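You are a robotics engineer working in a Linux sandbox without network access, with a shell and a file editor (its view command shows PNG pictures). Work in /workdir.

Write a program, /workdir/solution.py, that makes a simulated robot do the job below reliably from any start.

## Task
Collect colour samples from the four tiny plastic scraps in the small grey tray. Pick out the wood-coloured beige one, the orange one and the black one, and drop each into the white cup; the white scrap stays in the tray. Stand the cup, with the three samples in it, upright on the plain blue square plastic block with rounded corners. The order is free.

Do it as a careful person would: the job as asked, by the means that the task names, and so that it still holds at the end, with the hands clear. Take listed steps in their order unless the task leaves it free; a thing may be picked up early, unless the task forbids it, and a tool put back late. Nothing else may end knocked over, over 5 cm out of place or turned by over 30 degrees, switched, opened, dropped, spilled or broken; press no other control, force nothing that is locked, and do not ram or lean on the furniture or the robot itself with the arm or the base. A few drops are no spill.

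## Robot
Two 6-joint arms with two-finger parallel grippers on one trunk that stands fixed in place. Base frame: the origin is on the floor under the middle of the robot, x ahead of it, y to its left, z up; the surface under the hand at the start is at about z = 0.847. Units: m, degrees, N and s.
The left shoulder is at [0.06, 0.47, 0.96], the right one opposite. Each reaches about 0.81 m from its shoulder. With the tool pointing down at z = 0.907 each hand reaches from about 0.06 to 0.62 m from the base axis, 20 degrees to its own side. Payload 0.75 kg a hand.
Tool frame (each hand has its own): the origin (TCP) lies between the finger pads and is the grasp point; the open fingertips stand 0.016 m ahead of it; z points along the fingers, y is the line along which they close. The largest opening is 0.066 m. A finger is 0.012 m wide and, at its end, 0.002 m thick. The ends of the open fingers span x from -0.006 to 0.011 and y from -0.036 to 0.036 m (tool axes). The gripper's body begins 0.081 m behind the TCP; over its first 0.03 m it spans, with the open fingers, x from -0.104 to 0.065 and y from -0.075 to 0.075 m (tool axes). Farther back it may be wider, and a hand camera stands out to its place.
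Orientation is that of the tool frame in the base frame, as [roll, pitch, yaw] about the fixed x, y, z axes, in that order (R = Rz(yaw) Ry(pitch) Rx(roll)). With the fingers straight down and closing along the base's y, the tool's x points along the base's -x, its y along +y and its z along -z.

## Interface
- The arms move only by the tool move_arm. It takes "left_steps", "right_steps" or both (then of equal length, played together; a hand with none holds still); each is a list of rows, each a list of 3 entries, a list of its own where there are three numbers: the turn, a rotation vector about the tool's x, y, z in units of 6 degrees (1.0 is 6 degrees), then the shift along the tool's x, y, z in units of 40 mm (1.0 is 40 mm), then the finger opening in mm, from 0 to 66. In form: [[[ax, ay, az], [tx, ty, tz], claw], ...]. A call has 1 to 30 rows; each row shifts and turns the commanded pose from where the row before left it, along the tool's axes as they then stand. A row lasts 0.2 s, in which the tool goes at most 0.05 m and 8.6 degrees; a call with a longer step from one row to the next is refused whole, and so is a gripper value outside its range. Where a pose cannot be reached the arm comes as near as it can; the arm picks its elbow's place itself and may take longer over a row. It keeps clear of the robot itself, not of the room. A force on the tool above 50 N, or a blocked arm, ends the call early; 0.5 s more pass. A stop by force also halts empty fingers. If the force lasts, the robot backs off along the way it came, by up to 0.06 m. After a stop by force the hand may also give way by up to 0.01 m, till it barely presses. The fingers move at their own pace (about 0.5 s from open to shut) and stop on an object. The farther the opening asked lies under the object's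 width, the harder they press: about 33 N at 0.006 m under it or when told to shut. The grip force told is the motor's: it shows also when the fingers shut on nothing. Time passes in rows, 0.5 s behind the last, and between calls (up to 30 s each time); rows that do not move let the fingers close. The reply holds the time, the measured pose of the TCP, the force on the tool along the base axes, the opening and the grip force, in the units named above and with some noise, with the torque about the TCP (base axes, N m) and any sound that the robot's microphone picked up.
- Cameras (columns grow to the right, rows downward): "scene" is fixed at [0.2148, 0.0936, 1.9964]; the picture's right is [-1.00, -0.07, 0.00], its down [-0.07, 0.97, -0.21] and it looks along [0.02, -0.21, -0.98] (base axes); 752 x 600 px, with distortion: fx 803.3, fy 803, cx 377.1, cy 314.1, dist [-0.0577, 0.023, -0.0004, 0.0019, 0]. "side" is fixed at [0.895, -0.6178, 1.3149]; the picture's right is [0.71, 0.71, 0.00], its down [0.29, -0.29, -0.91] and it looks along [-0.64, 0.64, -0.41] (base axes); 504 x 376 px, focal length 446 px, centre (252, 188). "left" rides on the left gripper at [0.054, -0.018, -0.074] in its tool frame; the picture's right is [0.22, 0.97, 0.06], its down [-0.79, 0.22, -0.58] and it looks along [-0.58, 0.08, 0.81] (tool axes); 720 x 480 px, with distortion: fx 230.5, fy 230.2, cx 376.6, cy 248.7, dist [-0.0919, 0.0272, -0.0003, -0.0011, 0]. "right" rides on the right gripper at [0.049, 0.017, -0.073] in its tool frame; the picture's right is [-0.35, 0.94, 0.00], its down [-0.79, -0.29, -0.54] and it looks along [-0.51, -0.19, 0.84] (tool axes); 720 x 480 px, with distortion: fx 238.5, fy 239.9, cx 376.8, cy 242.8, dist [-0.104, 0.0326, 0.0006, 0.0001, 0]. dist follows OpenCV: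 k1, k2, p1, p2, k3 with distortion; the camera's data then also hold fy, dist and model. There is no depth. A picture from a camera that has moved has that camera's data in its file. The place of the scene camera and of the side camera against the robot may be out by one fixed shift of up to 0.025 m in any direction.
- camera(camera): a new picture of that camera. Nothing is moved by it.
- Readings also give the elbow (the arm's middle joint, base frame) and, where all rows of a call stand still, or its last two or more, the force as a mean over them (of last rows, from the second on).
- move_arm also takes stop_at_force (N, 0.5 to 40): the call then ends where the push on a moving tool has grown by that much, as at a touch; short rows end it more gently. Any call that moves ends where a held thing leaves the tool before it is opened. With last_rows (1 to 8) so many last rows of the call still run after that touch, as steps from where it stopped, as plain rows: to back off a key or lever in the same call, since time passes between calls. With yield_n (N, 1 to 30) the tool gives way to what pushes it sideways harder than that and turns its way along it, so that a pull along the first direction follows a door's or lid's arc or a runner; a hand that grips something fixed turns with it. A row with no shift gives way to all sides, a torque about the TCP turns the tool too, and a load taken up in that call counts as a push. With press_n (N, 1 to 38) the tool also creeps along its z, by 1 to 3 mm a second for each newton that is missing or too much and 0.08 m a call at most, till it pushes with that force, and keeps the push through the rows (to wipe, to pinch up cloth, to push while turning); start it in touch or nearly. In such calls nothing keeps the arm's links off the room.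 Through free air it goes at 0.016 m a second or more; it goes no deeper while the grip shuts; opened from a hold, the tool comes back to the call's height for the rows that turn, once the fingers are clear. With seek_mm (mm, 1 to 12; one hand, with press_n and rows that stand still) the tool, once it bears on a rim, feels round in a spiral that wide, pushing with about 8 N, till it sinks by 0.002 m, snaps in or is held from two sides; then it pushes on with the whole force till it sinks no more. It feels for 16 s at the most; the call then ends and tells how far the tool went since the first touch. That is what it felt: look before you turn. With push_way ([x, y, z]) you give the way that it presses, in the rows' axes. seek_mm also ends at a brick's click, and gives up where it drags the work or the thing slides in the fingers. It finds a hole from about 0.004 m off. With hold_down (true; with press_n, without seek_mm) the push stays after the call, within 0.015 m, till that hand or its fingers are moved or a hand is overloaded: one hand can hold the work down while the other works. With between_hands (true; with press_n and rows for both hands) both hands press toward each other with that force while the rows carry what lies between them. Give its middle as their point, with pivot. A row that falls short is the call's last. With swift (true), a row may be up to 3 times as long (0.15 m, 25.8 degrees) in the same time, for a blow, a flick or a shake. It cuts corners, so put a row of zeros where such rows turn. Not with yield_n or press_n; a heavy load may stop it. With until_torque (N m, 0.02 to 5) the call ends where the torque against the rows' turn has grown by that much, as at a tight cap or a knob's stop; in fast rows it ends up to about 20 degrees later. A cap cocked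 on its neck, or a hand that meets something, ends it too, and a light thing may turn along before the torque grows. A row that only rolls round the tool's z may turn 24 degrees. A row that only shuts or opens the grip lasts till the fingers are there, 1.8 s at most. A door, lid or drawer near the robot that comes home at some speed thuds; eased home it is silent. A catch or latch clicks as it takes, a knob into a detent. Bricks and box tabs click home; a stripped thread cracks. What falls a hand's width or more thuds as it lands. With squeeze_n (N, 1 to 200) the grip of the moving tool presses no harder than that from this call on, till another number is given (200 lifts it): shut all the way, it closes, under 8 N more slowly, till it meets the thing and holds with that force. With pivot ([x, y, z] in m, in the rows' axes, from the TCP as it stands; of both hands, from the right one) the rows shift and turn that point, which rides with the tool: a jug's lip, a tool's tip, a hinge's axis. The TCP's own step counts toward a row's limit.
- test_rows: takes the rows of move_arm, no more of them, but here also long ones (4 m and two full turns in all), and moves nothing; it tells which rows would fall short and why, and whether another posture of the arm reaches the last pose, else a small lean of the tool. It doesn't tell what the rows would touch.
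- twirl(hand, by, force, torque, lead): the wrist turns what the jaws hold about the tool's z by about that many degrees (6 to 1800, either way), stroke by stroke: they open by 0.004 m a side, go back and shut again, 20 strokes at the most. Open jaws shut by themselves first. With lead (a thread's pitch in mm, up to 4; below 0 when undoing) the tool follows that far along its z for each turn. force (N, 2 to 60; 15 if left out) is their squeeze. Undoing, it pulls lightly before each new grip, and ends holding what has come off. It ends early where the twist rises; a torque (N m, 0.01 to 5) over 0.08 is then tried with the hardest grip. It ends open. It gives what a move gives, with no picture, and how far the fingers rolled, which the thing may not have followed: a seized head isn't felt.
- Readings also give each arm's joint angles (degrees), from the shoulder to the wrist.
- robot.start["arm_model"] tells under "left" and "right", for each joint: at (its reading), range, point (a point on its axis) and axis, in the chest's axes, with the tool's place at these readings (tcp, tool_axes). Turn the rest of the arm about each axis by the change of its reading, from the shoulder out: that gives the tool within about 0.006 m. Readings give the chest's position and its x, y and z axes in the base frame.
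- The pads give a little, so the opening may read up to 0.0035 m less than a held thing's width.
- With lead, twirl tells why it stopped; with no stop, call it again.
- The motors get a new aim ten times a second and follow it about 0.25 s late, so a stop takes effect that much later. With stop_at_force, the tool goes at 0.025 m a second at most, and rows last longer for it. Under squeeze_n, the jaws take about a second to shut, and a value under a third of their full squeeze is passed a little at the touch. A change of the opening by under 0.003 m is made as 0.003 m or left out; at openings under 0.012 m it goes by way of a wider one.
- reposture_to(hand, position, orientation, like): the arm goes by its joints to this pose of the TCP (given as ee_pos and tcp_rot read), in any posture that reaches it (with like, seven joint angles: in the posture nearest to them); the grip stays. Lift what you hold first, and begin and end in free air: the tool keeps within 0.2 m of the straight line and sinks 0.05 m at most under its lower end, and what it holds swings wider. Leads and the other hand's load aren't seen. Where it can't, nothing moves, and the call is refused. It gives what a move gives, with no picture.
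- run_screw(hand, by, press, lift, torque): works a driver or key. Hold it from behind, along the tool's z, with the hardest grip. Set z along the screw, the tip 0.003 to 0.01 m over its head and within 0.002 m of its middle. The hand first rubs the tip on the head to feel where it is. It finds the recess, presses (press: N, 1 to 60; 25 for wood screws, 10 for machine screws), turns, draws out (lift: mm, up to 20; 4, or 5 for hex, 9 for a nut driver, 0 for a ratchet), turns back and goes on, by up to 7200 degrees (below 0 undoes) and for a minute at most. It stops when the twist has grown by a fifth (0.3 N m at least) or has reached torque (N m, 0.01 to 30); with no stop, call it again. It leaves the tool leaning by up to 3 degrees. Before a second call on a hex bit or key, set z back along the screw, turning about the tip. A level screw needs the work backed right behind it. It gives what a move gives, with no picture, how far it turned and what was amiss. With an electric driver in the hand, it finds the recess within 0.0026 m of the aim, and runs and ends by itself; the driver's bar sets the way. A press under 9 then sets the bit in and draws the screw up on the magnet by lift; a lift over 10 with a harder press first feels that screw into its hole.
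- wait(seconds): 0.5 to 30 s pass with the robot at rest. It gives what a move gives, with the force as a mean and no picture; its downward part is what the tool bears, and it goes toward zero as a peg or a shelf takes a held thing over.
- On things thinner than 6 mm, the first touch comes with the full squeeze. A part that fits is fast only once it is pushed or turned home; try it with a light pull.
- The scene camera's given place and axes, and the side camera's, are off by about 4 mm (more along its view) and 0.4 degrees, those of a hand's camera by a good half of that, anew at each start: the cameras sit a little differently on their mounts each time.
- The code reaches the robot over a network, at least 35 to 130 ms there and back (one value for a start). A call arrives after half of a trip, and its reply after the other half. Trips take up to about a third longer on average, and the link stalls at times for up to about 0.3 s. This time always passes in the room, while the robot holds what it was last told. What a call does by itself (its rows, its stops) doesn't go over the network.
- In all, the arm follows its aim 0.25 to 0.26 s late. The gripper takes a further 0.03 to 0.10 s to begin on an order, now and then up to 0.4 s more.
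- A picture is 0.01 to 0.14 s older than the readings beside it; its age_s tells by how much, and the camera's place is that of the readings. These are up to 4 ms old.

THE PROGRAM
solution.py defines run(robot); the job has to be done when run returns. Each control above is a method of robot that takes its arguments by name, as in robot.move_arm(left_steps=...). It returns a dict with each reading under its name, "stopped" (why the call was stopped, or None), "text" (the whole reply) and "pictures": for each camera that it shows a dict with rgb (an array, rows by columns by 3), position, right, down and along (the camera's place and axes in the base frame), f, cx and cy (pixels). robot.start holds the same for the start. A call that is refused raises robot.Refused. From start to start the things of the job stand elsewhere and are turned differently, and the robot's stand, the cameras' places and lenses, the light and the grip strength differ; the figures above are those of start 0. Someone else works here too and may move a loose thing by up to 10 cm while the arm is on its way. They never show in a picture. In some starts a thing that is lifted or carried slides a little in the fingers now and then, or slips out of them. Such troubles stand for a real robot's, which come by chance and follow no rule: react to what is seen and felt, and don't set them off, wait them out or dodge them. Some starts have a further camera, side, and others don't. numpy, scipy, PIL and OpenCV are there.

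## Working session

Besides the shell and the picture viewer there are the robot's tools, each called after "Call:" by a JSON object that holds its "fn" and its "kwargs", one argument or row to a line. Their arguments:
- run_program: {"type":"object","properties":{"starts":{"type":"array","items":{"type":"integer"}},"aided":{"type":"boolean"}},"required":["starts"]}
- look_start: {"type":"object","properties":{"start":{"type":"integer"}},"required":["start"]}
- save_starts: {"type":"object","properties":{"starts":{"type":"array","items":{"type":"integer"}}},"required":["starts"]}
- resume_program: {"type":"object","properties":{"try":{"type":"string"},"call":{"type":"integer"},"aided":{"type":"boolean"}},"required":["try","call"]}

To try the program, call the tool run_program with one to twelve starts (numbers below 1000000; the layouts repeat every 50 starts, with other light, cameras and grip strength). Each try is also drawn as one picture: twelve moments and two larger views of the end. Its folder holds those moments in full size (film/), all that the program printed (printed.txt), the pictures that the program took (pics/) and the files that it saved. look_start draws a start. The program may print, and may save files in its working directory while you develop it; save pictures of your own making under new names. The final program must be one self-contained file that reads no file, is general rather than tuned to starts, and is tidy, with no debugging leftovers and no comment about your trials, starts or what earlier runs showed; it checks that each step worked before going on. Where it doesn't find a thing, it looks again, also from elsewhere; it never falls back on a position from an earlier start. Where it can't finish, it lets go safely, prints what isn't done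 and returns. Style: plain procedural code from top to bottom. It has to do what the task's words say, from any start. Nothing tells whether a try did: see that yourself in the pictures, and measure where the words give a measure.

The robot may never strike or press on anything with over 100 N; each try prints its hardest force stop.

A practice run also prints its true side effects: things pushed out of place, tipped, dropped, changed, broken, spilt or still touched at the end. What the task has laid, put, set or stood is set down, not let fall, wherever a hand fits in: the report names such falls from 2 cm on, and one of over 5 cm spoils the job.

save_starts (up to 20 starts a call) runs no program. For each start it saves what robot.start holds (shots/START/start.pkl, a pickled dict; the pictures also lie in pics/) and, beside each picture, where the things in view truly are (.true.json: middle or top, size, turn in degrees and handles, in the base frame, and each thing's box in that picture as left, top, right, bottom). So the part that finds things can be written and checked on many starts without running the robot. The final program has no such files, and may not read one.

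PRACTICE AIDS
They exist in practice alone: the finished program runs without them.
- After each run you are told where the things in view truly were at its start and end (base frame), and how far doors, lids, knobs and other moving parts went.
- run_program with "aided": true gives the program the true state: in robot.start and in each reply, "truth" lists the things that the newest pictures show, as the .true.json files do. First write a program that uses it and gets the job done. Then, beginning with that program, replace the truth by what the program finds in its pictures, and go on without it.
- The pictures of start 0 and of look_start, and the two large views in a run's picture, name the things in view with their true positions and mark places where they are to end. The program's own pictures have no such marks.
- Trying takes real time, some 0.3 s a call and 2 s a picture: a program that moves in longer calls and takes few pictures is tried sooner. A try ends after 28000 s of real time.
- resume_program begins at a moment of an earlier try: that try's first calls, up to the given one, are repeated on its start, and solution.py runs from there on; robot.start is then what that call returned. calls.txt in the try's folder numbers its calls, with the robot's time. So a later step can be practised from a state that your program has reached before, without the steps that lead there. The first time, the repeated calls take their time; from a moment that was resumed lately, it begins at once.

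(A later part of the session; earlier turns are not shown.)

Call:
{"fn": "run_program", "kwargs": {
  "starts": [3037,3045,3026,3028,3046,3043,3034,3049,3027,3018,3087,3095]
}}

```text
start 3037: the program ran to its end; ended at 163 s after 117 calls; force stops 0; side effects: none; picture: runs/056_start3037/film.png
truly, at the start (base frame, m): purge scrap middle [0.476, 0.124, 0.85], turned 93.0 degrees; desiccant cup middle [0.534, -0.037, 0.878], turned 77.0 degrees; purge scrap middle [0.433, 0.157, 0.85], turned 124.0 degrees; purge scrap middle [0.45, 0.102, 0.85], turned -167.0 degrees; weighing riser top [0.489, -0.178, 0.869], turned 68.0 degrees; scrap tray middle [0.453, 0.115, 0.861], turned -98.0 degrees; purge scrap middle [0.456, 0.067, 0.85], turned -98.0 degrees; weighing riser middle [0.489, -0.178, 0.855], turned 72.0 degrees; printed gear middle [0.567, 0.076, 0.849], turned -56.0 degrees; printed bracket middle [0.627, -0.059, 0.862], turned -2.0 degrees
truly, at the end (base frame, m): purge scrap middle [0.485, -0.164, 0.879], turned -73.0 degrees; desiccant cup middle [0.489, -0.178, 0.907], turned 56.0 degrees; purge scrap middle [0.493, -0.197, 0.879], turned 112.0 degrees; purge scrap middle [0.475, -0.179, 0.879], turned 71.0 degrees; weighing riser top [0.489, -0.178, 0.869], turned 68.0 degrees; scrap tray middle [0.456, 0.121, 0.861], turned -98.0 degrees
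truly, parts that move: printer nine bed slides from -220 (shut) to 24 (open) mm: -120 at the start, -120 to -120 on the way, -120 at the end
Done.

start 3045: the program ran to its end; ended at 169 s after 123 calls; force stops 0; side effects: none; picture: runs/056_start3045/film.png
truly, at the start (base frame, m): purge scrap middle [0.328, 0.275, 0.866], turned 28.0 degrees; desiccant cup middle [0.357, 0.017, 0.896], turned 27.0 degrees; purge scrap middle [0.354, 0.292, 0.866], turned 97.0 degrees; purge scrap middle [0.338, 0.336, 0.866], turned -170.0 degrees; weighing riser top [0.45, -0.169, 0.887], turned 149.0 degrees; scrap tray middle [0.347, 0.3, 0.878], turned -79.0 degrees; purge scrap middle [0.365, 0.26, 0.866], turned -79.0 degrees; printed gear middle [0.52, 0.259, 0.864], turned -67.0 degrees; printer nine screen middle [0.641, 0.244, 1.313], turned to -0.0 degrees (shut -12.0, open 25.0); sanding block middle [0.567, -0.418, 0.871], turned -34.0 degrees; printed clip middle [0.572, -0.519, 0.864], turned 97.0 degrees; printed gear middle [0.605, 0.119, 0.864], turned -34.0 degrees; nail brush middle [0.566, -0.278, 0.873], turned -128.0 degrees; job card middle [0.578, -0.651, 0.866], turned -83.0 degrees; weighing riser middle [0.45, -0.169, 0.871], turned 153.0 degrees; pad of job cards middle [0.581, -0.648, 0.861], turned -85.0 degrees
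truly, at the end (base frame, m): purge scrap middle [0.44, -0.17, 0.899], turned 154.0 degrees; desiccant cup middle [0.452, -0.168, 0.927], turned 5.0 degrees; purge scrap middle [0.447, -0.148, 0.898], turned -79.0 degrees; purge scrap middle [0.468, -0.17, 0.898], turned -140.0 degrees; weighing riser top [0.45, -0.169, 0.887], turned 149.0 degrees; scrap tray middle [0.346, 0.301, 0.878], turned -79.0 degrees; purge scrap middle [0.364, 0.261, 0.866], turned -79.0 degrees; weighing riser middle [0.45, -0.169, 0.871], turned 153.0 degrees
truly, parts that move: printer nine screen turns from -12 (shut) to 25 (open) degrees: -0 at the start, -0 to -0 on the way, -0 at the end
Done.

start 3026: the program ran to its end; ended at 182 s after 120 calls; force stops 0; side effects: none; picture: runs/056_start3026/film.png
truly, at the start (base frame, m): purge scrap middle [0.502, 0.149, 0.854], turned -87.0 degrees; desiccant cup middle [0.496, -0.064, 0.882], turned -156.0 degrees; purge scrap middle [0.464, 0.161, 0.854], turned 9.0 degrees; purge scrap middle [0.481, 0.122, 0.854], turned 18.0 degrees; weighing riser top [0.354, -0.176, 0.871], turned 64.0 degrees; weighing riser middle [0.354, -0.176, 0.858], turned 68.0 degrees; scrap tray middle [0.481, 0.135, 0.867], turned -82.0 degrees; purge scrap middle [0.497, 0.094, 0.854], turned -82.0 degrees; printed bracket middle [0.607, 0.092, 0.865], turned -74.0 degrees
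truly, at the end (base frame, m): purge scrap middle [0.356, -0.166, 0.882], turned 104.0 degrees; desiccant cup middle [0.357, -0.176, 0.91], turned -163.0 degrees; purge scrap middle [0.339, -0.177, 0.882], turned 23.0 degrees; purge scrap middle [0.357, -0.187, 0.882], turned 67.0 degrees; weighing riser top [0.354, -0.176, 0.871], turned 64.0 degrees; weighing riser middle [0.354, -0.176, 0.858], turned 68.0 degrees
Done.

start 3028: the program ran to its end; ended at 156 s after 117 calls; force stops 0; side effects: none; picture: runs/056_start3028/film.png
truly, at the start (base frame, m): purge scrap middle [0.451, 0.083, 0.851], turned 73.0 degrees; desiccant cup middle [0.405, -0.05, 0.88], turned 17.0 degrees; purge scrap middle [0.468, 0.108, 0.851], turned -156.0 degrees; purge scrap middle [0.421, 0.142, 0.851], turned 115.0 degrees; weighing riser top [0.42, -0.196, 0.873], turned -50.0 degrees; weighing riser middle [0.42, -0.196, 0.857], turned -46.0 degrees; scrap tray middle [0.451, 0.1, 0.863], turned -91.0 degrees; purge scrap middle [0.46, 0.057, 0.851], turned -91.0 degrees; printed bracket middle [0.57, -0.196, 0.86], turned 29.0 degrees; printed gear middle [0.586, 0.014, 0.849], turned 72.0 degrees
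truly, at the end (base frame, m): desiccant cup middle [0.419, -0.196, 0.912], turned 0.0 degrees; purge scrap middle [0.42, -0.187, 0.884], turned 109.0 degrees; weighing riser top [0.42, -0.196, 0.873], turned -50.0 degrees; weighing riser middle [0.42, -0.196, 0.857], turned -46.0 degrees; scrap tray middle [0.451, 0.105, 0.863], turned -91.0 degrees
Done.

start 3046: the program ran to its end; ended at 217 s after 151 calls; force stops 0; side effects: none; picture: runs/056_start3046/film.png
truly, at the start (base frame, m): purge scrap middle [0.407, 0.104, 0.854], turned -153.0 degrees; desiccant cup middle [0.495, -0.188, 0.879], turned 169.0 degrees; purge scrap middle [0.448, 0.093, 0.854], turned -109.0 degrees; purge scrap middle [0.447, 0.047, 0.854], turned -93.0 degrees; weighing riser top [0.447, -0.296, 0.876], turned -139.0 degrees; scrap tray middle [0.44, 0.067, 0.867], turned -88.0 degrees; purge scrap middle [0.451, 0.02, 0.854], turned -88.0 degrees; weighing riser middle [0.447, -0.296, 0.86], turned -135.0 degrees; sponge middle [0.594, -0.221, 0.86]; printed bracket middle [0.651, -0.107, 0.865], turned 1.0 degrees; printed gear middle [0.644, 0.093, 0.852], turned 39.0 degrees
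truly, at the end (base frame, m): purge scrap middle [0.461, -0.308, 0.886], turned 24.0 degrees; desiccant cup middle [0.449, -0.298, 0.911], turned 155.0 degrees; weighing riser top [0.447, -0.296, 0.876], turned -139.0 degrees; weighing riser middle [0.447, -0.296, 0.86], turned -135.0 degrees; scrap tray middle [0.437, 0.071, 0.867], turned -88.0 degrees
Done.

start 3043: the program ran to its end; ended at 193 s after 131 calls; force stops 0; side effects: none; picture: runs/056_start3043/film.png
truly, at the start (base frame, m): purge scrap middle [0.456, 0.059, 0.854], turned 53.0 degrees; desiccant cup middle [0.35, -0.079, 0.882], turned -59.0 degrees; purge scrap middle [0.43, 0.05, 0.854], turned -147.0 degrees; purge scrap middle [0.432, 0.109, 0.854], turned 141.0 degrees; weighing riser top [0.407, -0.265, 0.873], turned 83.0 degrees; scrap tray middle [0.456, 0.049, 0.866], turned -96.0 degrees; weighing riser middle [0.407, -0.265, 0.859], turned 87.0 degrees; purge scrap middle [0.462, 0.003, 0.854], turned -96.0 degrees; printed gear middle [0.577, -0.049, 0.852], turned -152.0 degrees
truly, at the end (base frame, m): purge scrap middle [0.416, -0.248, 0.883], turned -10.0 degrees; desiccant cup middle [0.408, -0.266, 0.91], turned -81.0 degrees; purge scrap middle [0.413, -0.276, 0.884], turned 24.0 degrees; purge scrap middle [0.402, -0.251, 0.884], turned 89.0 degrees; weighing riser top [0.407, -0.265, 0.873], turned 83.0 degrees; weighing riser middle [0.407, -0.265, 0.859], turned 87.0 degrees
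Done.

start 3034: the program ran to its end; ended at 178 s after 135 calls; force stops 0; side effects: none; picture: runs/056_start3034/film.png
truly, at the start (base frame, m): purge scrap middle [0.342, 0.364, 0.865], turned 5.0 degrees; desiccant cup middle [0.315, 0.141, 0.891], turned 89.0 degrees; purge scrap middle [0.361, 0.314, 0.865], turned -163.0 degrees; purge scrap middle [0.332, 0.312, 0.865], turned 92.0 degrees; weighing riser top [0.311, -0.136, 0.884], turned 134.0 degrees; scrap tray middle [0.355, 0.318, 0.877], turned -72.0 degrees; purge scrap middle [0.378, 0.282, 0.865], turned -72.0 degrees; printed clip middle [0.568, -0.48, 0.864], turned 96.0 degrees; sanding block middle [0.563, -0.315, 0.87], turned -56.0 degrees; job card middle [0.571, -0.612, 0.866], turned -84.0 degrees; pad of job cards middle [0.574, -0.609, 0.86], turned -86.0 degrees; printer nine screen middle [0.655, 0.282, 1.313], turned to -0.0 degrees (shut -12.0, open 25.0); printed gear middle [0.587, 0.212, 0.864], turned -77.0 degrees; weighing riser middle [0.311, -0.136, 0.87], turned 138.0 degrees
truly, at the end (base frame, m): purge scrap middle [0.311, -0.127, 0.896], turned 130.0 degrees; desiccant cup middle [0.309, -0.137, 0.921], turned 79.0 degrees; purge scrap middle [0.293, -0.132, 0.895], turned 102.0 degrees; purge scrap middle [0.319, -0.147, 0.896], turned 46.0 degrees; weighing riser top [0.311, -0.137, 0.884], turned 134.0 degrees; weighing riser middle [0.311, -0.137, 0.87], turned 138.0 degrees; scrap tray middle [0.347, 0.335, 0.877], turned -72.0 degrees; purge scrap middle [0.367, 0.297, 0.865], turned -72.0 degrees
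truly, parts that move: printer nine screen turns from -12 (shut) to 25 (open) degrees: -0 at the start, -0 to -0 on the way, -0 at the end
Done.

start 3049: the program ran to its end; ended at 156 s after 120 calls; force stops 0; side effects: none; picture: runs/056_start3049/film.png
truly, at the start (base frame, m): purge scrap middle [0.361, 0.117, 0.855], turned -28.0 degrees; desiccant cup middle [0.449, 0.011, 0.885], turned 88.0 degrees; purge scrap middle [0.337, 0.031, 0.855], turned -48.0 degrees; purge scrap middle [0.371, 0.086, 0.855], turned -120.0 degrees; weighing riser top [0.379, -0.279, 0.874], turned -165.0 degrees; scrap tray middle [0.355, 0.059, 0.869], turned -98.0 degrees; purge scrap middle [0.358, 0.01, 0.855], turned -98.0 degrees; weighing riser middle [0.379, -0.279, 0.86], turned -161.0 degrees; sponge middle [0.528, -0.086, 0.862]; printed gear middle [0.48, 0.255, 0.854], turned -51.0 degrees; printed gear middle [0.552, 0.125, 0.854], turned -31.0 degrees; nail brush middle [0.581, -0.262, 0.862], turned -75.0 degrees; printed bracket middle [0.589, 0.038, 0.864], turned 3.0 degrees
truly, at the end (base frame, m): purge scrap middle [0.372, -0.281, 0.885], turned -176.0 degrees; desiccant cup middle [0.38, -0.277, 0.915], turned 64.0 degrees; purge scrap middle [0.369, -0.267, 0.886], turned 177.0 degrees; purge scrap middle [0.397, -0.284, 0.885], turned -81.0 degrees; weighing riser top [0.379, -0.279, 0.874], turned -165.0 degrees; weighing riser middle [0.379, -0.279, 0.86], turned -161.0 degrees; scrap tray middle [0.355, 0.059, 0.869], turned -98.0 degrees; purge scrap middle [0.358, 0.011, 0.855], turned -98.0 degrees
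truly, parts that move: dryer heat dial turns from -50 (shut) to 50 (open) degrees: -50 at the start, -50 to -50 on the way, -50 at the end
Done.

start 3027: the program ran to its end; ended at 153 s after 113 calls; force stops 0; side effects: none; picture: runs/056_start3027/film.png
truly, at the start (base frame, m): purge scrap middle [0.397, 0.267, 0.865], turned -149.0 degrees; desiccant cup middle [0.415, 0.127, 0.896], turned -116.0 degrees; purge scrap middle [0.335, 0.307, 0.865], turned -74.0 degrees; purge scrap middle [0.342, 0.218, 0.865], turned -100.0 degrees; weighing riser top [0.323, -0.004, 0.885], turned 110.0 degrees; scrap tray middle [0.366, 0.257, 0.878], turned -80.0 degrees; purge scrap middle [0.384, 0.211, 0.865], turned -80.0 degrees; printed gear middle [0.551, 0.205, 0.863], turned 87.0 degrees; printed gear middle [0.576, 0.292, 0.863], turned -74.0 degrees; printed clip middle [0.541, -0.44, 0.863], turned 98.0 degrees; weighing riser middle [0.323, -0.004, 0.87], turned 114.0 degrees; printed bracket middle [0.557, 0.122, 0.876], turned -44.0 degrees; sanding block middle [0.548, -0.342, 0.87], turned -1.0 degrees; job card middle [0.54, -0.606, 0.866], turned -87.0 degrees; pad of job cards middle [0.544, -0.603, 0.86], turned -89.0 degrees; printer nine screen middle [0.67, 0.283, 1.312], turned to -0.0 degrees (shut -12.0, open 25.0)
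truly, at the end (base frame, m): purge scrap middle [0.315, -0.029, 0.896], turned -39.0 degrees; desiccant cup middle [0.321, -0.008, 0.926], turned -132.0 degrees; purge scrap middle [0.335, -0.019, 0.897], turned -175.0 degrees; purge scrap middle [0.331, -0.002, 0.897], turned 163.0 degrees; weighing riser top [0.323, -0.004, 0.885], turned 110.0 degrees; scrap tray middle [0.358, 0.254, 0.878], turned -80.0 degrees; purge scrap middle [0.377, 0.209, 0.865], turned -80.0 degrees; weighing riser middle [0.323, -0.004, 0.87], turned 114.0 degrees
truly, parts that move: printer nine screen turns from -12 (shut) to 25 (open) degrees: -0 at the start, -0 to -0 on the way, -0 at the end; printer nine bed slides from -220 (shut) to 24 (open) mm: -120 at the start, -120 to -120 on the way, -120 at the end
Setback: the orange scrap is not in the fingers
Done.

start 3018: the program ran to its end; ended at 175 s after 138 calls; force stops 0; side effects: none; picture: runs/056_start3018/film.png
truly, at the start (base frame, m): purge scrap middle [0.365, -0.018, 0.86], turned -162.0 degrees; desiccant cup middle [0.421, -0.266, 0.886], turned -37.0 degrees; purge scrap middle [0.361, 0.05, 0.86], turned -149.0 degrees; purge scrap middle [0.393, -0.016, 0.86], turned -57.0 degrees; weighing riser top [0.291, -0.476, 0.88], turned -162.0 degrees; weighing riser middle [0.291, -0.476, 0.865], turned -158.0 degrees; filament spool middle [0.531, 0.777, 0.993], turned -38.0 degrees; printed clip middle [0.497, -0.52, 0.858], turned 69.0 degrees; printer nine screen middle [0.676, 0.198, 1.307], turned to -0.0 degrees (shut -12.0, open 25.0); purge scrap middle [0.375, -0.063, 0.86], turned -104.0 degrees; sanding block middle [0.607, -0.444, 0.865], turned -22.0 degrees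; printed gear middle [0.599, 0.201, 0.858], turned -53.0 degrees
truly, at the end (base frame, m): purge scrap middle [0.284, -0.491, 0.892], turned -147.0 degrees; desiccant cup middle [0.293, -0.478, 0.917], turned -69.0 degrees; purge scrap middle [0.296, -0.469, 0.89], turned -171.0 degrees; weighing riser top [0.291, -0.476, 0.88], turned -162.0 degrees; weighing riser middle [0.291, -0.476, 0.865], turned -158.0 degrees; purge scrap middle [0.383, -0.072, 0.86], turned -101.0 degrees; scrap tray middle [0.383, -0.026, 0.873], turned -99.0 degrees
truly, parts that move: printer nine screen turns from -12 (shut) to 25 (open) degrees: -0 at the start, -0 to -0 on the way, -0 at the end
Done.

start 3087: the program ran to its end; ended at 331 s after 182 calls; force stops 0; side effects: none; picture: runs/056_start3087/film.png
truly, at the start (base frame, m): purge scrap middle [0.476, 0.124, 0.85], turned 93.0 degrees; desiccant cup middle [0.534, -0.037, 0.878], turned 77.0 degrees; purge scrap middle [0.433, 0.157, 0.85], turned 124.0 degrees; purge scrap middle [0.45, 0.102, 0.85], turned -167.0 degrees; weighing riser top [0.489, -0.178, 0.869], turned 68.0 degrees; scrap tray middle [0.453, 0.115, 0.861], turned -98.0 degrees; purge scrap middle [0.456, 0.067, 0.85], turned -98.0 degrees; weighing riser middle [0.489, -0.178, 0.855], turned 72.0 degrees; printed gear middle [0.567, 0.076, 0.849], turned -56.0 degrees; printed bracket middle [0.627, -0.059, 0.862], turned -2.0 degrees
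truly, at the end (base frame, m): purge scrap middle [0.525, -0.054, 0.85], turned -92.0 degrees; desiccant cup middle [0.534, -0.037, 0.878], turned 77.0 degrees; purge scrap middle [0.549, -0.031, 0.85], turned 148.0 degrees; purge scrap middle [0.532, -0.018, 0.852], turned 89.0 degrees; weighing riser top [0.489, -0.178, 0.869], turned 68.0 degrees; scrap tray middle [0.453, 0.127, 0.861], turned -98.0 degrees
truly, parts that move: printer nine bed slides from -220 (shut) to 24 (open) mm: -120 at the start, -120 to -120 on the way, -120 at the end; dryer heat dial turns from -50 (shut) to 50 (open) degrees: -50 at the start, -50 to -50 on the way, -50 at the end
Setback: the cup does not show from close by
Setback: the cup does not show from close by
Setback: the cup does not show from close by
Setback: the cup does not show from close by
Not done: the cup does not stand on the block

start 3095: the program ran to its end; ended at 166 s after 122 calls; force stops 0; side effects: none; picture: runs/056_start3095/film.png
truly, at the start (base frame, m): purge scrap middle [0.328, 0.275, 0.866], turned 28.0 degrees; desiccant cup middle [0.357, 0.017, 0.896], turned 27.0 degrees; purge scrap middle [0.354, 0.292, 0.866], turned 97.0 degrees; purge scrap middle [0.338, 0.336, 0.866], turned -170.0 degrees; weighing riser top [0.45, -0.169, 0.887], turned 149.0 degrees; scrap tray middle [0.347, 0.3, 0.878], turned -79.0 degrees; purge scrap middle [0.365, 0.26, 0.866], turned -79.0 degrees; printed gear middle [0.52, 0.259, 0.864], turned -67.0 degrees; printer nine screen middle [0.641, 0.244, 1.313], turned to -0.0 degrees (shut -12.0, open 25.0); sanding block middle [0.567, -0.418, 0.871], turned -34.0 degrees; printed clip middle [0.572, -0.519, 0.864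], turned 97.0 degrees; nail brush middle [0.566, -0.278, 0.873], turned -128.0 degrees; job card middle [0.578, -0.651, 0.866], turned -83.0 degrees; weighing riser middle [0.45, -0.169, 0.871], turned 153.0 degrees; pad of job cards middle [0.581, -0.648, 0.861], turned -85.0 degrees
truly, at the end (base frame, m): desiccant cup middle [0.454, -0.165, 0.927], turned 4.0 degrees; weighing riser top [0.451, -0.168, 0.887], turned 149.0 degrees; scrap tray middle [0.344, 0.302, 0.878], turned -80.0 degrees; purge scrap middle [0.362, 0.262, 0.866], turned -80.0 degrees; weighing riser middle [0.451, -0.168, 0.871], turned 153.0 degrees
truly, parts that move: printer nine screen turns from -12 (shut) to 25 (open) degrees: -0 at the start, -0 to -0 on the way, -0 at the end; printer nine start key slides from 0 (shut) to 2 (open) mm: -0 at the start, -0 to -0 on the way, -0 at the end; dryer heat dial turns from -50 (shut) to 50 (open) degrees: -50 at the start, -50 to -50 on the way, -50 at the end
Done.
```

```bash
cd /workdir && ls runs | tail -20 && cat runs/056_start3087/printed.txt && ls runs/056_start3087/pics | tail -40 && cat runs/056_start3087/calls.txt | tail -60
```

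```text
052_start2126
052_start2145
053_start2005
053_start2009
053_start2145
054_start2009
054_start2041
055_start1027
056_start3018
056_start3026
056_start3027
056_start3028
056_start3034
056_start3037
056_start3043
056_start3045
056_start3046
056_start3049
056_start3087
056_start3095
Setback: the cup does not show from close by
Setback: the cup does not show from close by
Setback: the cup does not show from close by
Setback: the cup does not show from close by
Not done: the cup does not stand on the block
169_scene.json
169_scene.png
171_right.json
171_right.png
173_scene.json
173_scene.png
175_right.json
175_right.png
177_scene.json
177_scene.png
179_right.json
179_right.png
181_scene.json
181_scene.png
183_right.json
183_right.png
185_scene.json
185_scene.png
186_scene.json
186_scene.png
188_right.json
188_right.png
190_scene.json
190_scene.png
192_right.json
192_right.png
194_scene.json
194_scene.png
196_right.json
196_right.png
198_scene.json
198_scene.png
200_right.json
200_right.png
202_scene.json
202_scene.png
204_right.json
204_right.png
206_scene.json
206_scene.png
123 204.6 s move_arm
124 204.7 s camera
125 209.1 s move_arm
126 209.2 s camera
127 213.5 s move_arm
128 213.6 s camera
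129 218.0 s move_arm
130 218.1 s camera
131 222.7 s move_arm
132 222.7 s camera
133 227.3 s move_arm
134 227.4 s camera
135 231.9 s move_arm
136 232.0 s camera
137 236.6 s move_arm
138 236.7 s camera
139 241.2 s move_arm
140 241.3 s camera
141 241.4 s camera
142 245.4 s move_arm
143 245.5 s camera
144 249.4 s move_arm
145 249.5 s camera
146 254.1 s move_arm
147 254.1 s camera
148 258.7 s move_arm
149 258.8 s camera
150 263.1 s move_arm
151 263.2 s camera
152 267.5 s move_arm
153 267.6 s camera
154 272.2 s move_arm
155 272.3 s camera
156 276.9 s move_arm
157 276.9 s camera
158 281.3 s move_arm
159 281.4 s camera
160 285.8 s move_arm
161 285.9 s camera
162 286.0 s camera
163 290.1 s move_arm
164 290.1 s camera
165 294.1 s move_arm
166 294.2 s camera
167 298.7 s move_arm
168 298.8 s camera
169 303.4 s move_arm
170 303.5 s camera
171 308.1 s move_arm
172 308.1 s camera
173 312.7 s move_arm
174 312.8 s camera
175 317.2 s move_arm
176 317.3 s camera
177 321.7 s move_arm
178 321.8 s camera
179 326.2 s move_arm
180 326.3 s camera
181 330.7 s move_arm
182 330.8 s camera
```

```bash
cd /workdir && cat src/i_plan.py src/j_find.py
```

```text
# ---------------------------------------------------------------- choosing poses

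PINCH_DEPTH = 0.022     # of the fingertips below the rim of the cup
BODY = np.array([[x, y, -0.081] for x in np.linspace(-0.104, 0.065, 7) for y in np.linspace(-0.075, 0.075, 7)
                 if abs(x) < 0.05 or abs(y) < 0.06])


def finger_points(opening):
    back = np.r_[0, 0.008, np.arange(0.016, 0.07, 0.005)]
    return np.vstack([finger_edge(back, side, opening, a, b) for side in (-1, 1) for a in (0, 1) for b in (0, 1)])


def clearance(thing, points, inside=False):
    """The least gap between each set of points and a thing, which they are outside or inside of."""
    points = to_thing(thing, points)
    beside = room_inside(thing, points) if inside else edge_distance(thing, points)
    return np.maximum(beside, points[..., 2] - thing["size"][2]).min(-1)


def shortfall(gap, wanted):
    return np.maximum(wanted - gap, 0) * 1000


def awkwardness(job, arm, poses):
    """A cost for poses at the end of a joint's range, or with the gripper's body near anything."""
    body = on_hand(poses, BODY)
    gap = np.minimum(clearance(known(job, "cup"), body), body[..., 2].min(-1) - job["mean"][0] - 0.045)
    twist = np.abs(poses[:, 3] - heading(arm, poses[0]))
    spare = -overreach(arm, poses + read_pose(arm) - true_pose(job, arm))
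    return (shortfall(gap, 0.015) + 3 * shortfall(spare, 0) + 0.15 * shortfall(spare, 0.015)
            + 0.3 * twist + shortfall(-twist, -2.6))


def best_choice(job, cost, low, high):
    """The values between two bounds that cost least, by a random search that closes in."""
    low, high = np.array(low, float), np.array(high, float)
    trials = job["random"].uniform(low, high, (1500, len(low)))
    for spread, keep in ((0.12, 40), (0.07, 25), (0.04, 10), (0.02, 5), (0.01, 3)):
        best = trials[np.argsort(cost(trials))[:keep]]
        near = best[np.arange(400) % keep] + job["random"].normal(0, spread, (400, len(low))) * (high - low)
        trials = np.vstack([best, np.clip(near, low, high)])
    costs = cost(trials)
    return trials[costs.argmin()], costs.min()


def leaning_poses(place, values):
    """Poses from yaw, pitch, roll and a shift from a place along and across the hand."""
    yaw, pitch, roll, along, across = values.T[:5, :, None]
    ahead, aside = np.hstack([np.cos(yaw), np.sin(yaw)]), np.hstack([-np.sin(yaw), np.cos(yaw)])
    return np.hstack([raised(place[:2] + along * ahead + across * aside, place[2]), yaw,
                      pitch * ahead + roll * aside])


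def plan_look(job, arm, points, aside):
    """A pose from which the hand's camera looks straight down on some points, past the fingers."""
    centre, camera, now = points.mean(0), arm["camera"], true_pose(job, arm)

    def poses_of(values):
        return moved_by(leaning_poses(np.r_[centre[:2], travel_height(job) - 0.01], values), values[:, 5:] * UP)

    def cost(values):
        poses = poses_of(values)
        seen = (points - poses[:, None, :3]) @ axes_of(poses) + TIP
        pixels, sight = project(camera, seen), seen - camera["eye"]
        margin = np.minimum(pixels, 2 * camera["centre"] - pixels).min((1, 2))
        past_fingers = (sight[..., 0] / np.maximum(sight[..., 2], 0.01)).min(1) + 0.45
        eye = on_hand(poses, camera["eye"][None])[:, 0] - centre - [0, aside, 0]
        return (np.clip(25 - margin, 0, 200) / 5 + np.clip(-30 * past_fingers, 0, 30) + 30 * eye[:, 2]
                + 60 * (eye[:, :2] ** 2).sum(1) / eye[:, 2] ** 2 + 4 * (values[:, 1:3] ** 2).sum(1)
                + 0.3 * np.abs(values[:, 0] - now[3]) + awkwardness(job, arm, poses))

    ahead = heading(arm, centre)
    values, total = best_choice(job, cost, [ahead - 2.6, -0.8, -0.6, -0.1, -0.1, 0],
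                                [ahead + 2.6, 0.8, 0.6, 0.1, 0.1, 0.06])
    dev_say("  look", arm["name"], values * [57, 57, 57, 1e3, 1e3, 1e3], round(total, 1))  #DEV
    return {"arm": arm, "hover": poses_of(values[None])[0], "cost": total / 4}


def plan_pick(job, arm, scrap, others):
    """The pose and opening with which an arm best gets its fingers round a scrap, and their cost."""
    tray, place, shut = known(job, "tray"), scrap - UP * SCRAP_HEIGHT / 2, finger_points(0.001)
    in_tray = edge_distance(tray, to_thing(tray, scrap)) < 0
    leeway = 0.006 if in_tray else 0.010

    def poses_of(values):
        poses = leaning_poses(place, values)
        rise = np.abs(values[:, 2]) * values[:, 5] / 2 + np.abs(values[:, 1]) * 0.003 + 0.0005
        return moved_by(poses, np.column_stack([0.003 * poses[:, 4:], rise]))

    def cost(values):
        yaw, pitch, roll, along, across, opening = values.T
        poses = poses_of(values)
        fingers = on_hand(poses, shut + np.sign(shut) * [0, 0.5, 0] * opening[:, None, None])
        room = np.min([clearance(tray, fingers, in_tray), clearance(known(job, "cup"), fingers) - 0.004,
                       clearance(known(job, "block"), fingers + UP * 0.005)], 0)
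        total = shortfall(room, 0.005) ** 2 * 0.3
        for other in others:
            gap = np.maximum(np.linalg.norm(fingers[..., :2] - other[:2], axis=-1) - SCRAP_RADIUS,
                             fingers[..., 2] - other[2] - SCRAP_HEIGHT / 2).min(-1)
            total += shortfall(gap, 0.004) ** 2 * 0.25
        play = opening / 2 * np.cos(roll) - SCRAP_RADIUS - np.abs(across) - 0.003 * np.abs(roll)
        total += 18 * np.maximum(1 - play / leeway, 0) ** 2 + 12 * pitch ** 2 + 90 * roll ** 2 + (along / 0.0016) ** 2
        return total + np.maximum(awkwardness(job, arm, poses), awkwardness(job, arm, drawn_back(poses, 0.04)))

    ahead = heading(arm, place)
    values, total = best_choice(job, cost, [ahead - 2.6, -0.7, -0.35, -0.005, -0.004, 0.02],
                                [ahead + 2.6, 0.7, 0.35, 0.005, 0.004, 0.019 + 2 * leeway])
    dev_say("  plan", arm["name"], values * [57, 57, 57, 1e3, 1e3, 1e3], round(total, 1))  #DEV
    return {"arm": arm, "pose": poses_of(values[None])[0], "opening": values[5], "cost": total}


def lower_finger(poses):
    """The direction in which the lower finger moves as the hand opens."""
    closing = axes_of(poses)[..., 1]
    return -closing * np.sign(closing[..., 2:])


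def plan_freeing(job, arm, colour):
    """A pose with the shut fingertips on a scrap, the lower one away from the walls, and its cost."""
    tray, top, fingers = known(job, "tray"), job["in tray"][colour] + UP * SCRAP_HEIGHT / 2, finger_points(0)
    off_centre = [0.006 * (colour == "orange"), 0]      # a fingertip would wedge in the orange scrap's hole

    def cost(values):
        poses = leaning_poses(top, values)
        room = clearance(tray, on_hand(poses, fingers), inside=True)
        room_after = -edge_distance(tray, to_thing(tray, top + 0.02 * lower_finger(poses))) - WALL - SCRAP_RADIUS
        return (0.3 * shortfall(room, 0.004) ** 2 + 0.1 * shortfall(room_after, 0.007) ** 2
                + 15 * (values[:, 1:3] ** 2).sum(1) + shortfall(np.abs(values[:, 2]), 0.2)
                + (((np.abs(values[:, 3:]) - off_centre) / 0.0012) ** 2).sum(1)
                + np.maximum(awkwardness(job, arm, poses), awkwardness(job, arm, drawn_back(poses, 0.04))))

    ahead = heading(arm, top)
    values, total = best_choice(job, cost, [ahead - 2.6, -0.7, -0.6, -0.008, -0.003],
                                [ahead + 2.6, 0.7, 0.6, 0.008, 0.003])
    dev_say("  free", arm["name"], values * [57, 57, 57, 1e3, 1e3], round(total, 1))  #DEV
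    return {"arm": arm, "pose": leaning_poses(top, values[None])[0], "cost": total}


def plan_drop(job, arm, opening):
    """The pose that takes the fingertips deepest into the cup, and its cost."""
    cup, fingers = known(job, "cup"), finger_points(opening)

    def poses_of(values):
        return moved_by(leaning_poses(top_of(cup), values), values[:, 5:] * UP)

    def cost(values):
        poses = poses_of(values)
        room = clearance(cup, on_hand(poses, fingers), inside=True)
        aside = np.linalg.norm(values[:, 3:5], axis=1)
        return (3 * shortfall(room, 0.009) + shortfall(-aside, -0.010) + 500 * (values[:, 5] + 0.04)
                + np.maximum(awkwardness(job, arm, poses), awkwardness(job, arm, drawn_back(poses, 0.03))))

    ahead = heading(arm, cup["foot"])
    values, total = best_choice(job, cost, [ahead - 1.2, -0.2, -0.5, -0.012, -0.012, -0.04],
                                [ahead + 1.2, 1.0, 0.5, 0.012, 0.012, 0.01])
    dev_say("  drop", arm["name"], values * [57, 57, 57, 1e3, 1e3, 1e3], round(total, 1))  #DEV
    pose = poses_of(values[None])[0]
    return {"arm": arm, "pose": pose, "hover": at_height(pose, top_of(cup)[2] + 0.04), "cost": total}


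def reaches_cup(job, arm):
    return plan_drop(job, arm, 0.024)["cost"] < 35


def delivery_cost(job, arm):
    """A cost for getting a scrap from a hand into the cup, which can be brought nearer if need be."""
    return 0.4 * min(plan_drop(job, arm, 0.024)["cost"], 60)


def pinch_poses(cup, top, values):
    """Poses with the fingers astride the wall of a cup, from yaw, pitch and the side it hangs on."""
    yaw, pitch, side = values[:, 0], values[:, 1], np.where(values[:, 2] < 0, -1, 1)
    slope = (1 - SHAPES["cup"]["taper"]) * cup["size"][0] / cup["size"][2]
    radius = cup["size"][0] - WALL / 2 - slope * PINCH_DEPTH
    return leaning_poses(top - UP * PINCH_DEPTH,
                         np.stack([yaw, pitch, -side * slope, 0.018 * np.sin(pitch), side * radius], -1))


def pinch_pose(cup, pinch, rise):
    return pinch_poses(cup, top_of(cup) + UP * rise, pinch[None])[0]


def plan_carry(job, arm, target, pinch=None):
    """Yaw, pitch and side of the pinch, the yaw for standing the cup on a target, and their cost."""
    cup = known(job, "cup")

    def cost(values):
        take = pinch_poses(cup, top_of(cup), values)
        leave = pinch_poses(cup, target + UP * cup["size"][2], values[:, [3, 1, 2]])
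        high = [moved_by(poses, (travel_height(job) - poses[:, 2:3]) * UP)
                for poses in (take, (take + leave) / 2, leave)]
        return (np.max([awkwardness(job, arm, poses) for poses in [take] + high], 0)
                + 28 * values[:, 1] ** 2 + np.abs(values[:, 3] - values[:, 0] - turning))

    ahead = heading(arm, cup["foot"])
    turning = heading(arm, target) - ahead
    low, high = ([ahead - 2, -0.1, -1], [ahead + 2, 0.9, 1]) if pinch is None else (pinch, pinch)
    values, total = best_choice(job, cost, [*low, ahead + turning - 2], [*high, ahead + turning + 2])
    dev_say("  carry", arm["name"], values * [57, 57, 1, 57], round(total, 1))  #DEV
    return {"arm": arm, "pinch": values[:3], "hover": pinch_pose(cup, values, PINCH_DEPTH + 0.04),
            "end": pinch_pose(dict(cup, foot=target), values[[3, 1, 2]], 0), "cost": total}


def standing_pose(arm, pose, target):
    """The pose that stands the cup in a hand on a target, as nearly level as the arm's reach allows."""
    tilt, poses = np.cross(axes_of(pose) @ arm["cup axis"], UP), []
    for share in np.linspace(1, 0, 9):
        axes = turn(tilt * share) @ axes_of(pose)
        poses.append(pose_of(target - axes @ (arm["cup foot"] + TIP), axes, pose[3]))
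    return poses[np.maximum(overreach(arm, np.array(poses)) + 0.004, 0).argmin()]


def feasible(plan, kind):
    require(plan["cost"] < 45, f"the {kind} is out of reach")
    return plan


# ---------------------------------------------------------------- finding things

def nearest_arm(job, point):
    return min((job[hand] for hand in HANDS), key=lambda arm: np.linalg.norm(point - arm["shoulder"]))


def loaded_arm(job):
    return next((job[hand] for hand in HANDS if job[hand]["load"]), None)


def cheapest(plans):
    """The plan that costs least, with a little preference for the arm that is already out."""
    return min(plans, key=lambda plan: plan["cost"] + plan.get("later", 0) + 1.5 * plan["arm"]["parked"])


def look_towards(job, arm, point, short, height):
    """A picture with the hand some way short of a point on the bench."""
    distance = min(np.linalg.norm(point[:2] - arm["shoulder"][:2]) - short, 0.62)
    place = arm["shoulder"][:2] + distance * outward(arm, point)
    pose = np.r_[place, job["mean"][0] + height, heading(arm, point), 0, 0]
    travel(job, arm, at_height(pose, travel_height(job)))
    return look(job, arm["name"])


def search(job, kind):
    """Look for a thing from several places. The scene camera counts only once a hand's camera has confirmed it."""
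    last = known(job, kind)["foot"]
    spots = [np.array([x, y, last[2]]) for x in (0.38, 0.52) for y in np.linspace(-0.42, 0.3, 4)]
    for spot in [last] + sorted(spots, key=lambda spot: np.linalg.norm(spot - last)):
        if kind in job["seen close"]:
            park_arms(job)
            if locate(job, look(job, "scene"), kind):
                return
        if locate(job, look_towards(job, nearest_arm(job, spot), spot, 0.04, 0.19), kind):
            return
    raise Setback(f"the {kind} is not to be seen standing anywhere")


def survey(job):
    """Find everything anew. Gives the scene, with the tray and the cup masked."""
    park_arms(job)
    view = look(job, "scene")
    for kind in ("block", "cup", "tray"):
        if not locate(job, view, kind):
            search(job, kind)
    for kind in ("cup", "tray"):
        view["free"] = free_beside(corrected(view, job["mean"]), known(job, kind))
    return view


def first_look(job):
    job["first scene"] = survey(job)
    foot = known(job, "tray")["foot"]
    locate(job, look_towards(job, nearest_arm(job, foot), foot, 0.03, 0.13), "tray")


def close_in(job, kind, make_plan):
    """Go to where a plan wants to look at a thing; plan again if the thing has been moved.

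    Gives the plan, with the picture ("view") and where the plan took the thing to be ("origin").
    """
    for _ in range(4):
        before, plan = known(job, kind)["foot"], make_plan()
        travel(job, plan["arm"], plan["hover"])
        view = look(job, plan["arm"]["name"])
        if not locate(job, view, kind):
            search(job, kind)
        elif np.linalg.norm(known(job, kind)["foot"] - before) < 0.015:
            return dict(plan, view=view, origin=before)
    raise Setback(f"the {kind} does not show from close by")


def confirm(job, arm, kind):
    """Check with the hand's camera that a thing is still where it was."""
    before = known(job, kind)["foot"]
    require(locate(job, look(job, arm["name"]), kind), f"the {kind} does not show under the hand")
    require(np.linalg.norm(known(job, kind)["foot"] - before) < 0.006, f"the {kind} has moved")


def rim_of(thing):
    return to_room(thing, raised(ring(thing["kind"], thing["size"])[0][::2], thing["size"][2]))


def scraps_in(job, kind, aside=0.0):
    """Look down into the tray or the cup; gives the places of the scraps in it by colour."""
    def make_plan():
        return cheapest(plan_look(job, job[hand], rim_of(known(job, kind)), aside) for hand in HANDS)

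    view = close_in(job, kind, make_plan)["view"]
    found = find_scraps(corrected(view, job["mean"]), known(job, kind))
    dev_scraps(job, view, found, kind)  #DEV
    job["in " + kind] = {colour: to_room(known(job, kind), scrap["at"]) for colour, scrap in found.items()
                         if scrap["area"] > LEAST_AREA[colour]}
    return job["in " + kind]


def new_spots(before, view, height):
    """A level grid, and how much a spot of a scrap's size stands out at each cell as new."""
    view = dict(view, tone=view["tone"] - before["tone"], free=view["free"] * before["free"])
    grid, change, shown = plan_view(view, *WORK_AREA, height, 0.002)
    change = np.linalg.norm(change - np.median(change[shown], 0), axis=-1) * shown
    around = np.float32(np.abs(np.hypot(*np.mgrid[-17:18, -17:18]) - 13) < 4)
    nearby = cv2.filter2D(change, -1, around) / np.maximum(cv2.filter2D(np.float32(shown), -1, around), 1)
    return grid, ndimage.gaussian_filter(change, 1.2) - 3 * nearby


def find_stray(job):
    """Where a scrap has come to lie on the bench or the block, if the scene camera shows one."""
    view = corrected(survey(job), job["mean"])
    block, height = known(job, "block"), job["mean"][0] + SCRAP_HEIGHT / 2
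    grid, spots = new_spots(job["first scene"], view, height)
    route = np.linspace(known(job, "tray")["foot"][:2], known(job, "cup")["foot"][:2], 10)
    spots /= 1 + (np.linalg.norm(grid[..., None, :] - route, axis=-1).min(-1) / 0.2) ** 4
    best = np.unravel_index(spots.argmax(), spots.shape)
    dev_say("   stray", grid[best] * 1e3, round(spots[best], 2))  #DEV
    if spots[best] < 0.13:
        return None
    place = np.r_[grid[best], height]
    higher = place + (view["eye"] - place) * block["size"][2] / (view["eye"] - place)[2]
    return higher if edge_distance(block, to_thing(block, higher)) < 0 else place


def bare_spot(job):
    """A spot of bare bench with room for the cup, about half way from the cup to the tray."""
    view, step = corrected(survey(job), job["mean"]), 0.004
    middle = (known(job, "cup")["foot"] + known(job, "tray")["foot"])[:2] / 2
    grid, tone, shown = plan_view(view, middle - 0.12, middle + 0.12, job["mean"][0], step)
    spots, away = raised(grid, job["mean"][0]), np.linalg.norm(grid - middle, axis=-1)
    require(shown[away < 0.04].any(), "the bench between the cup and the tray does not show")
    odd = np.linalg.norm(tone - np.median(tone[shown & (away < 0.04)], 0), axis=-1) * shown
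    beside = {kind: edge_distance(known(job, kind), to_thing(known(job, kind), spots)) < 0.02 for kind in SHAPES}
    bare = ((ndimage.gaussian_filter(odd, 1) < 0.35) | beside["cup"]) & ~beside["tray"] & ~beside["block"]
    room = step * ndimage.distance_transform_edt(bare & (away < 0.1))
    best = (1000 * away + 5 * shortfall(room, 0.05)).argmin()
    dev_say("   bare spot", middle * 1e3, spots.reshape(-1, 3)[best] * 1e3, room.flat[best]); job["dbg"] = tone, bare, best  #DEV
    require(room.flat[best] > 0.04, "there is no room to stand the cup nearer")
    return spots.reshape(-1, 3)[best]
```

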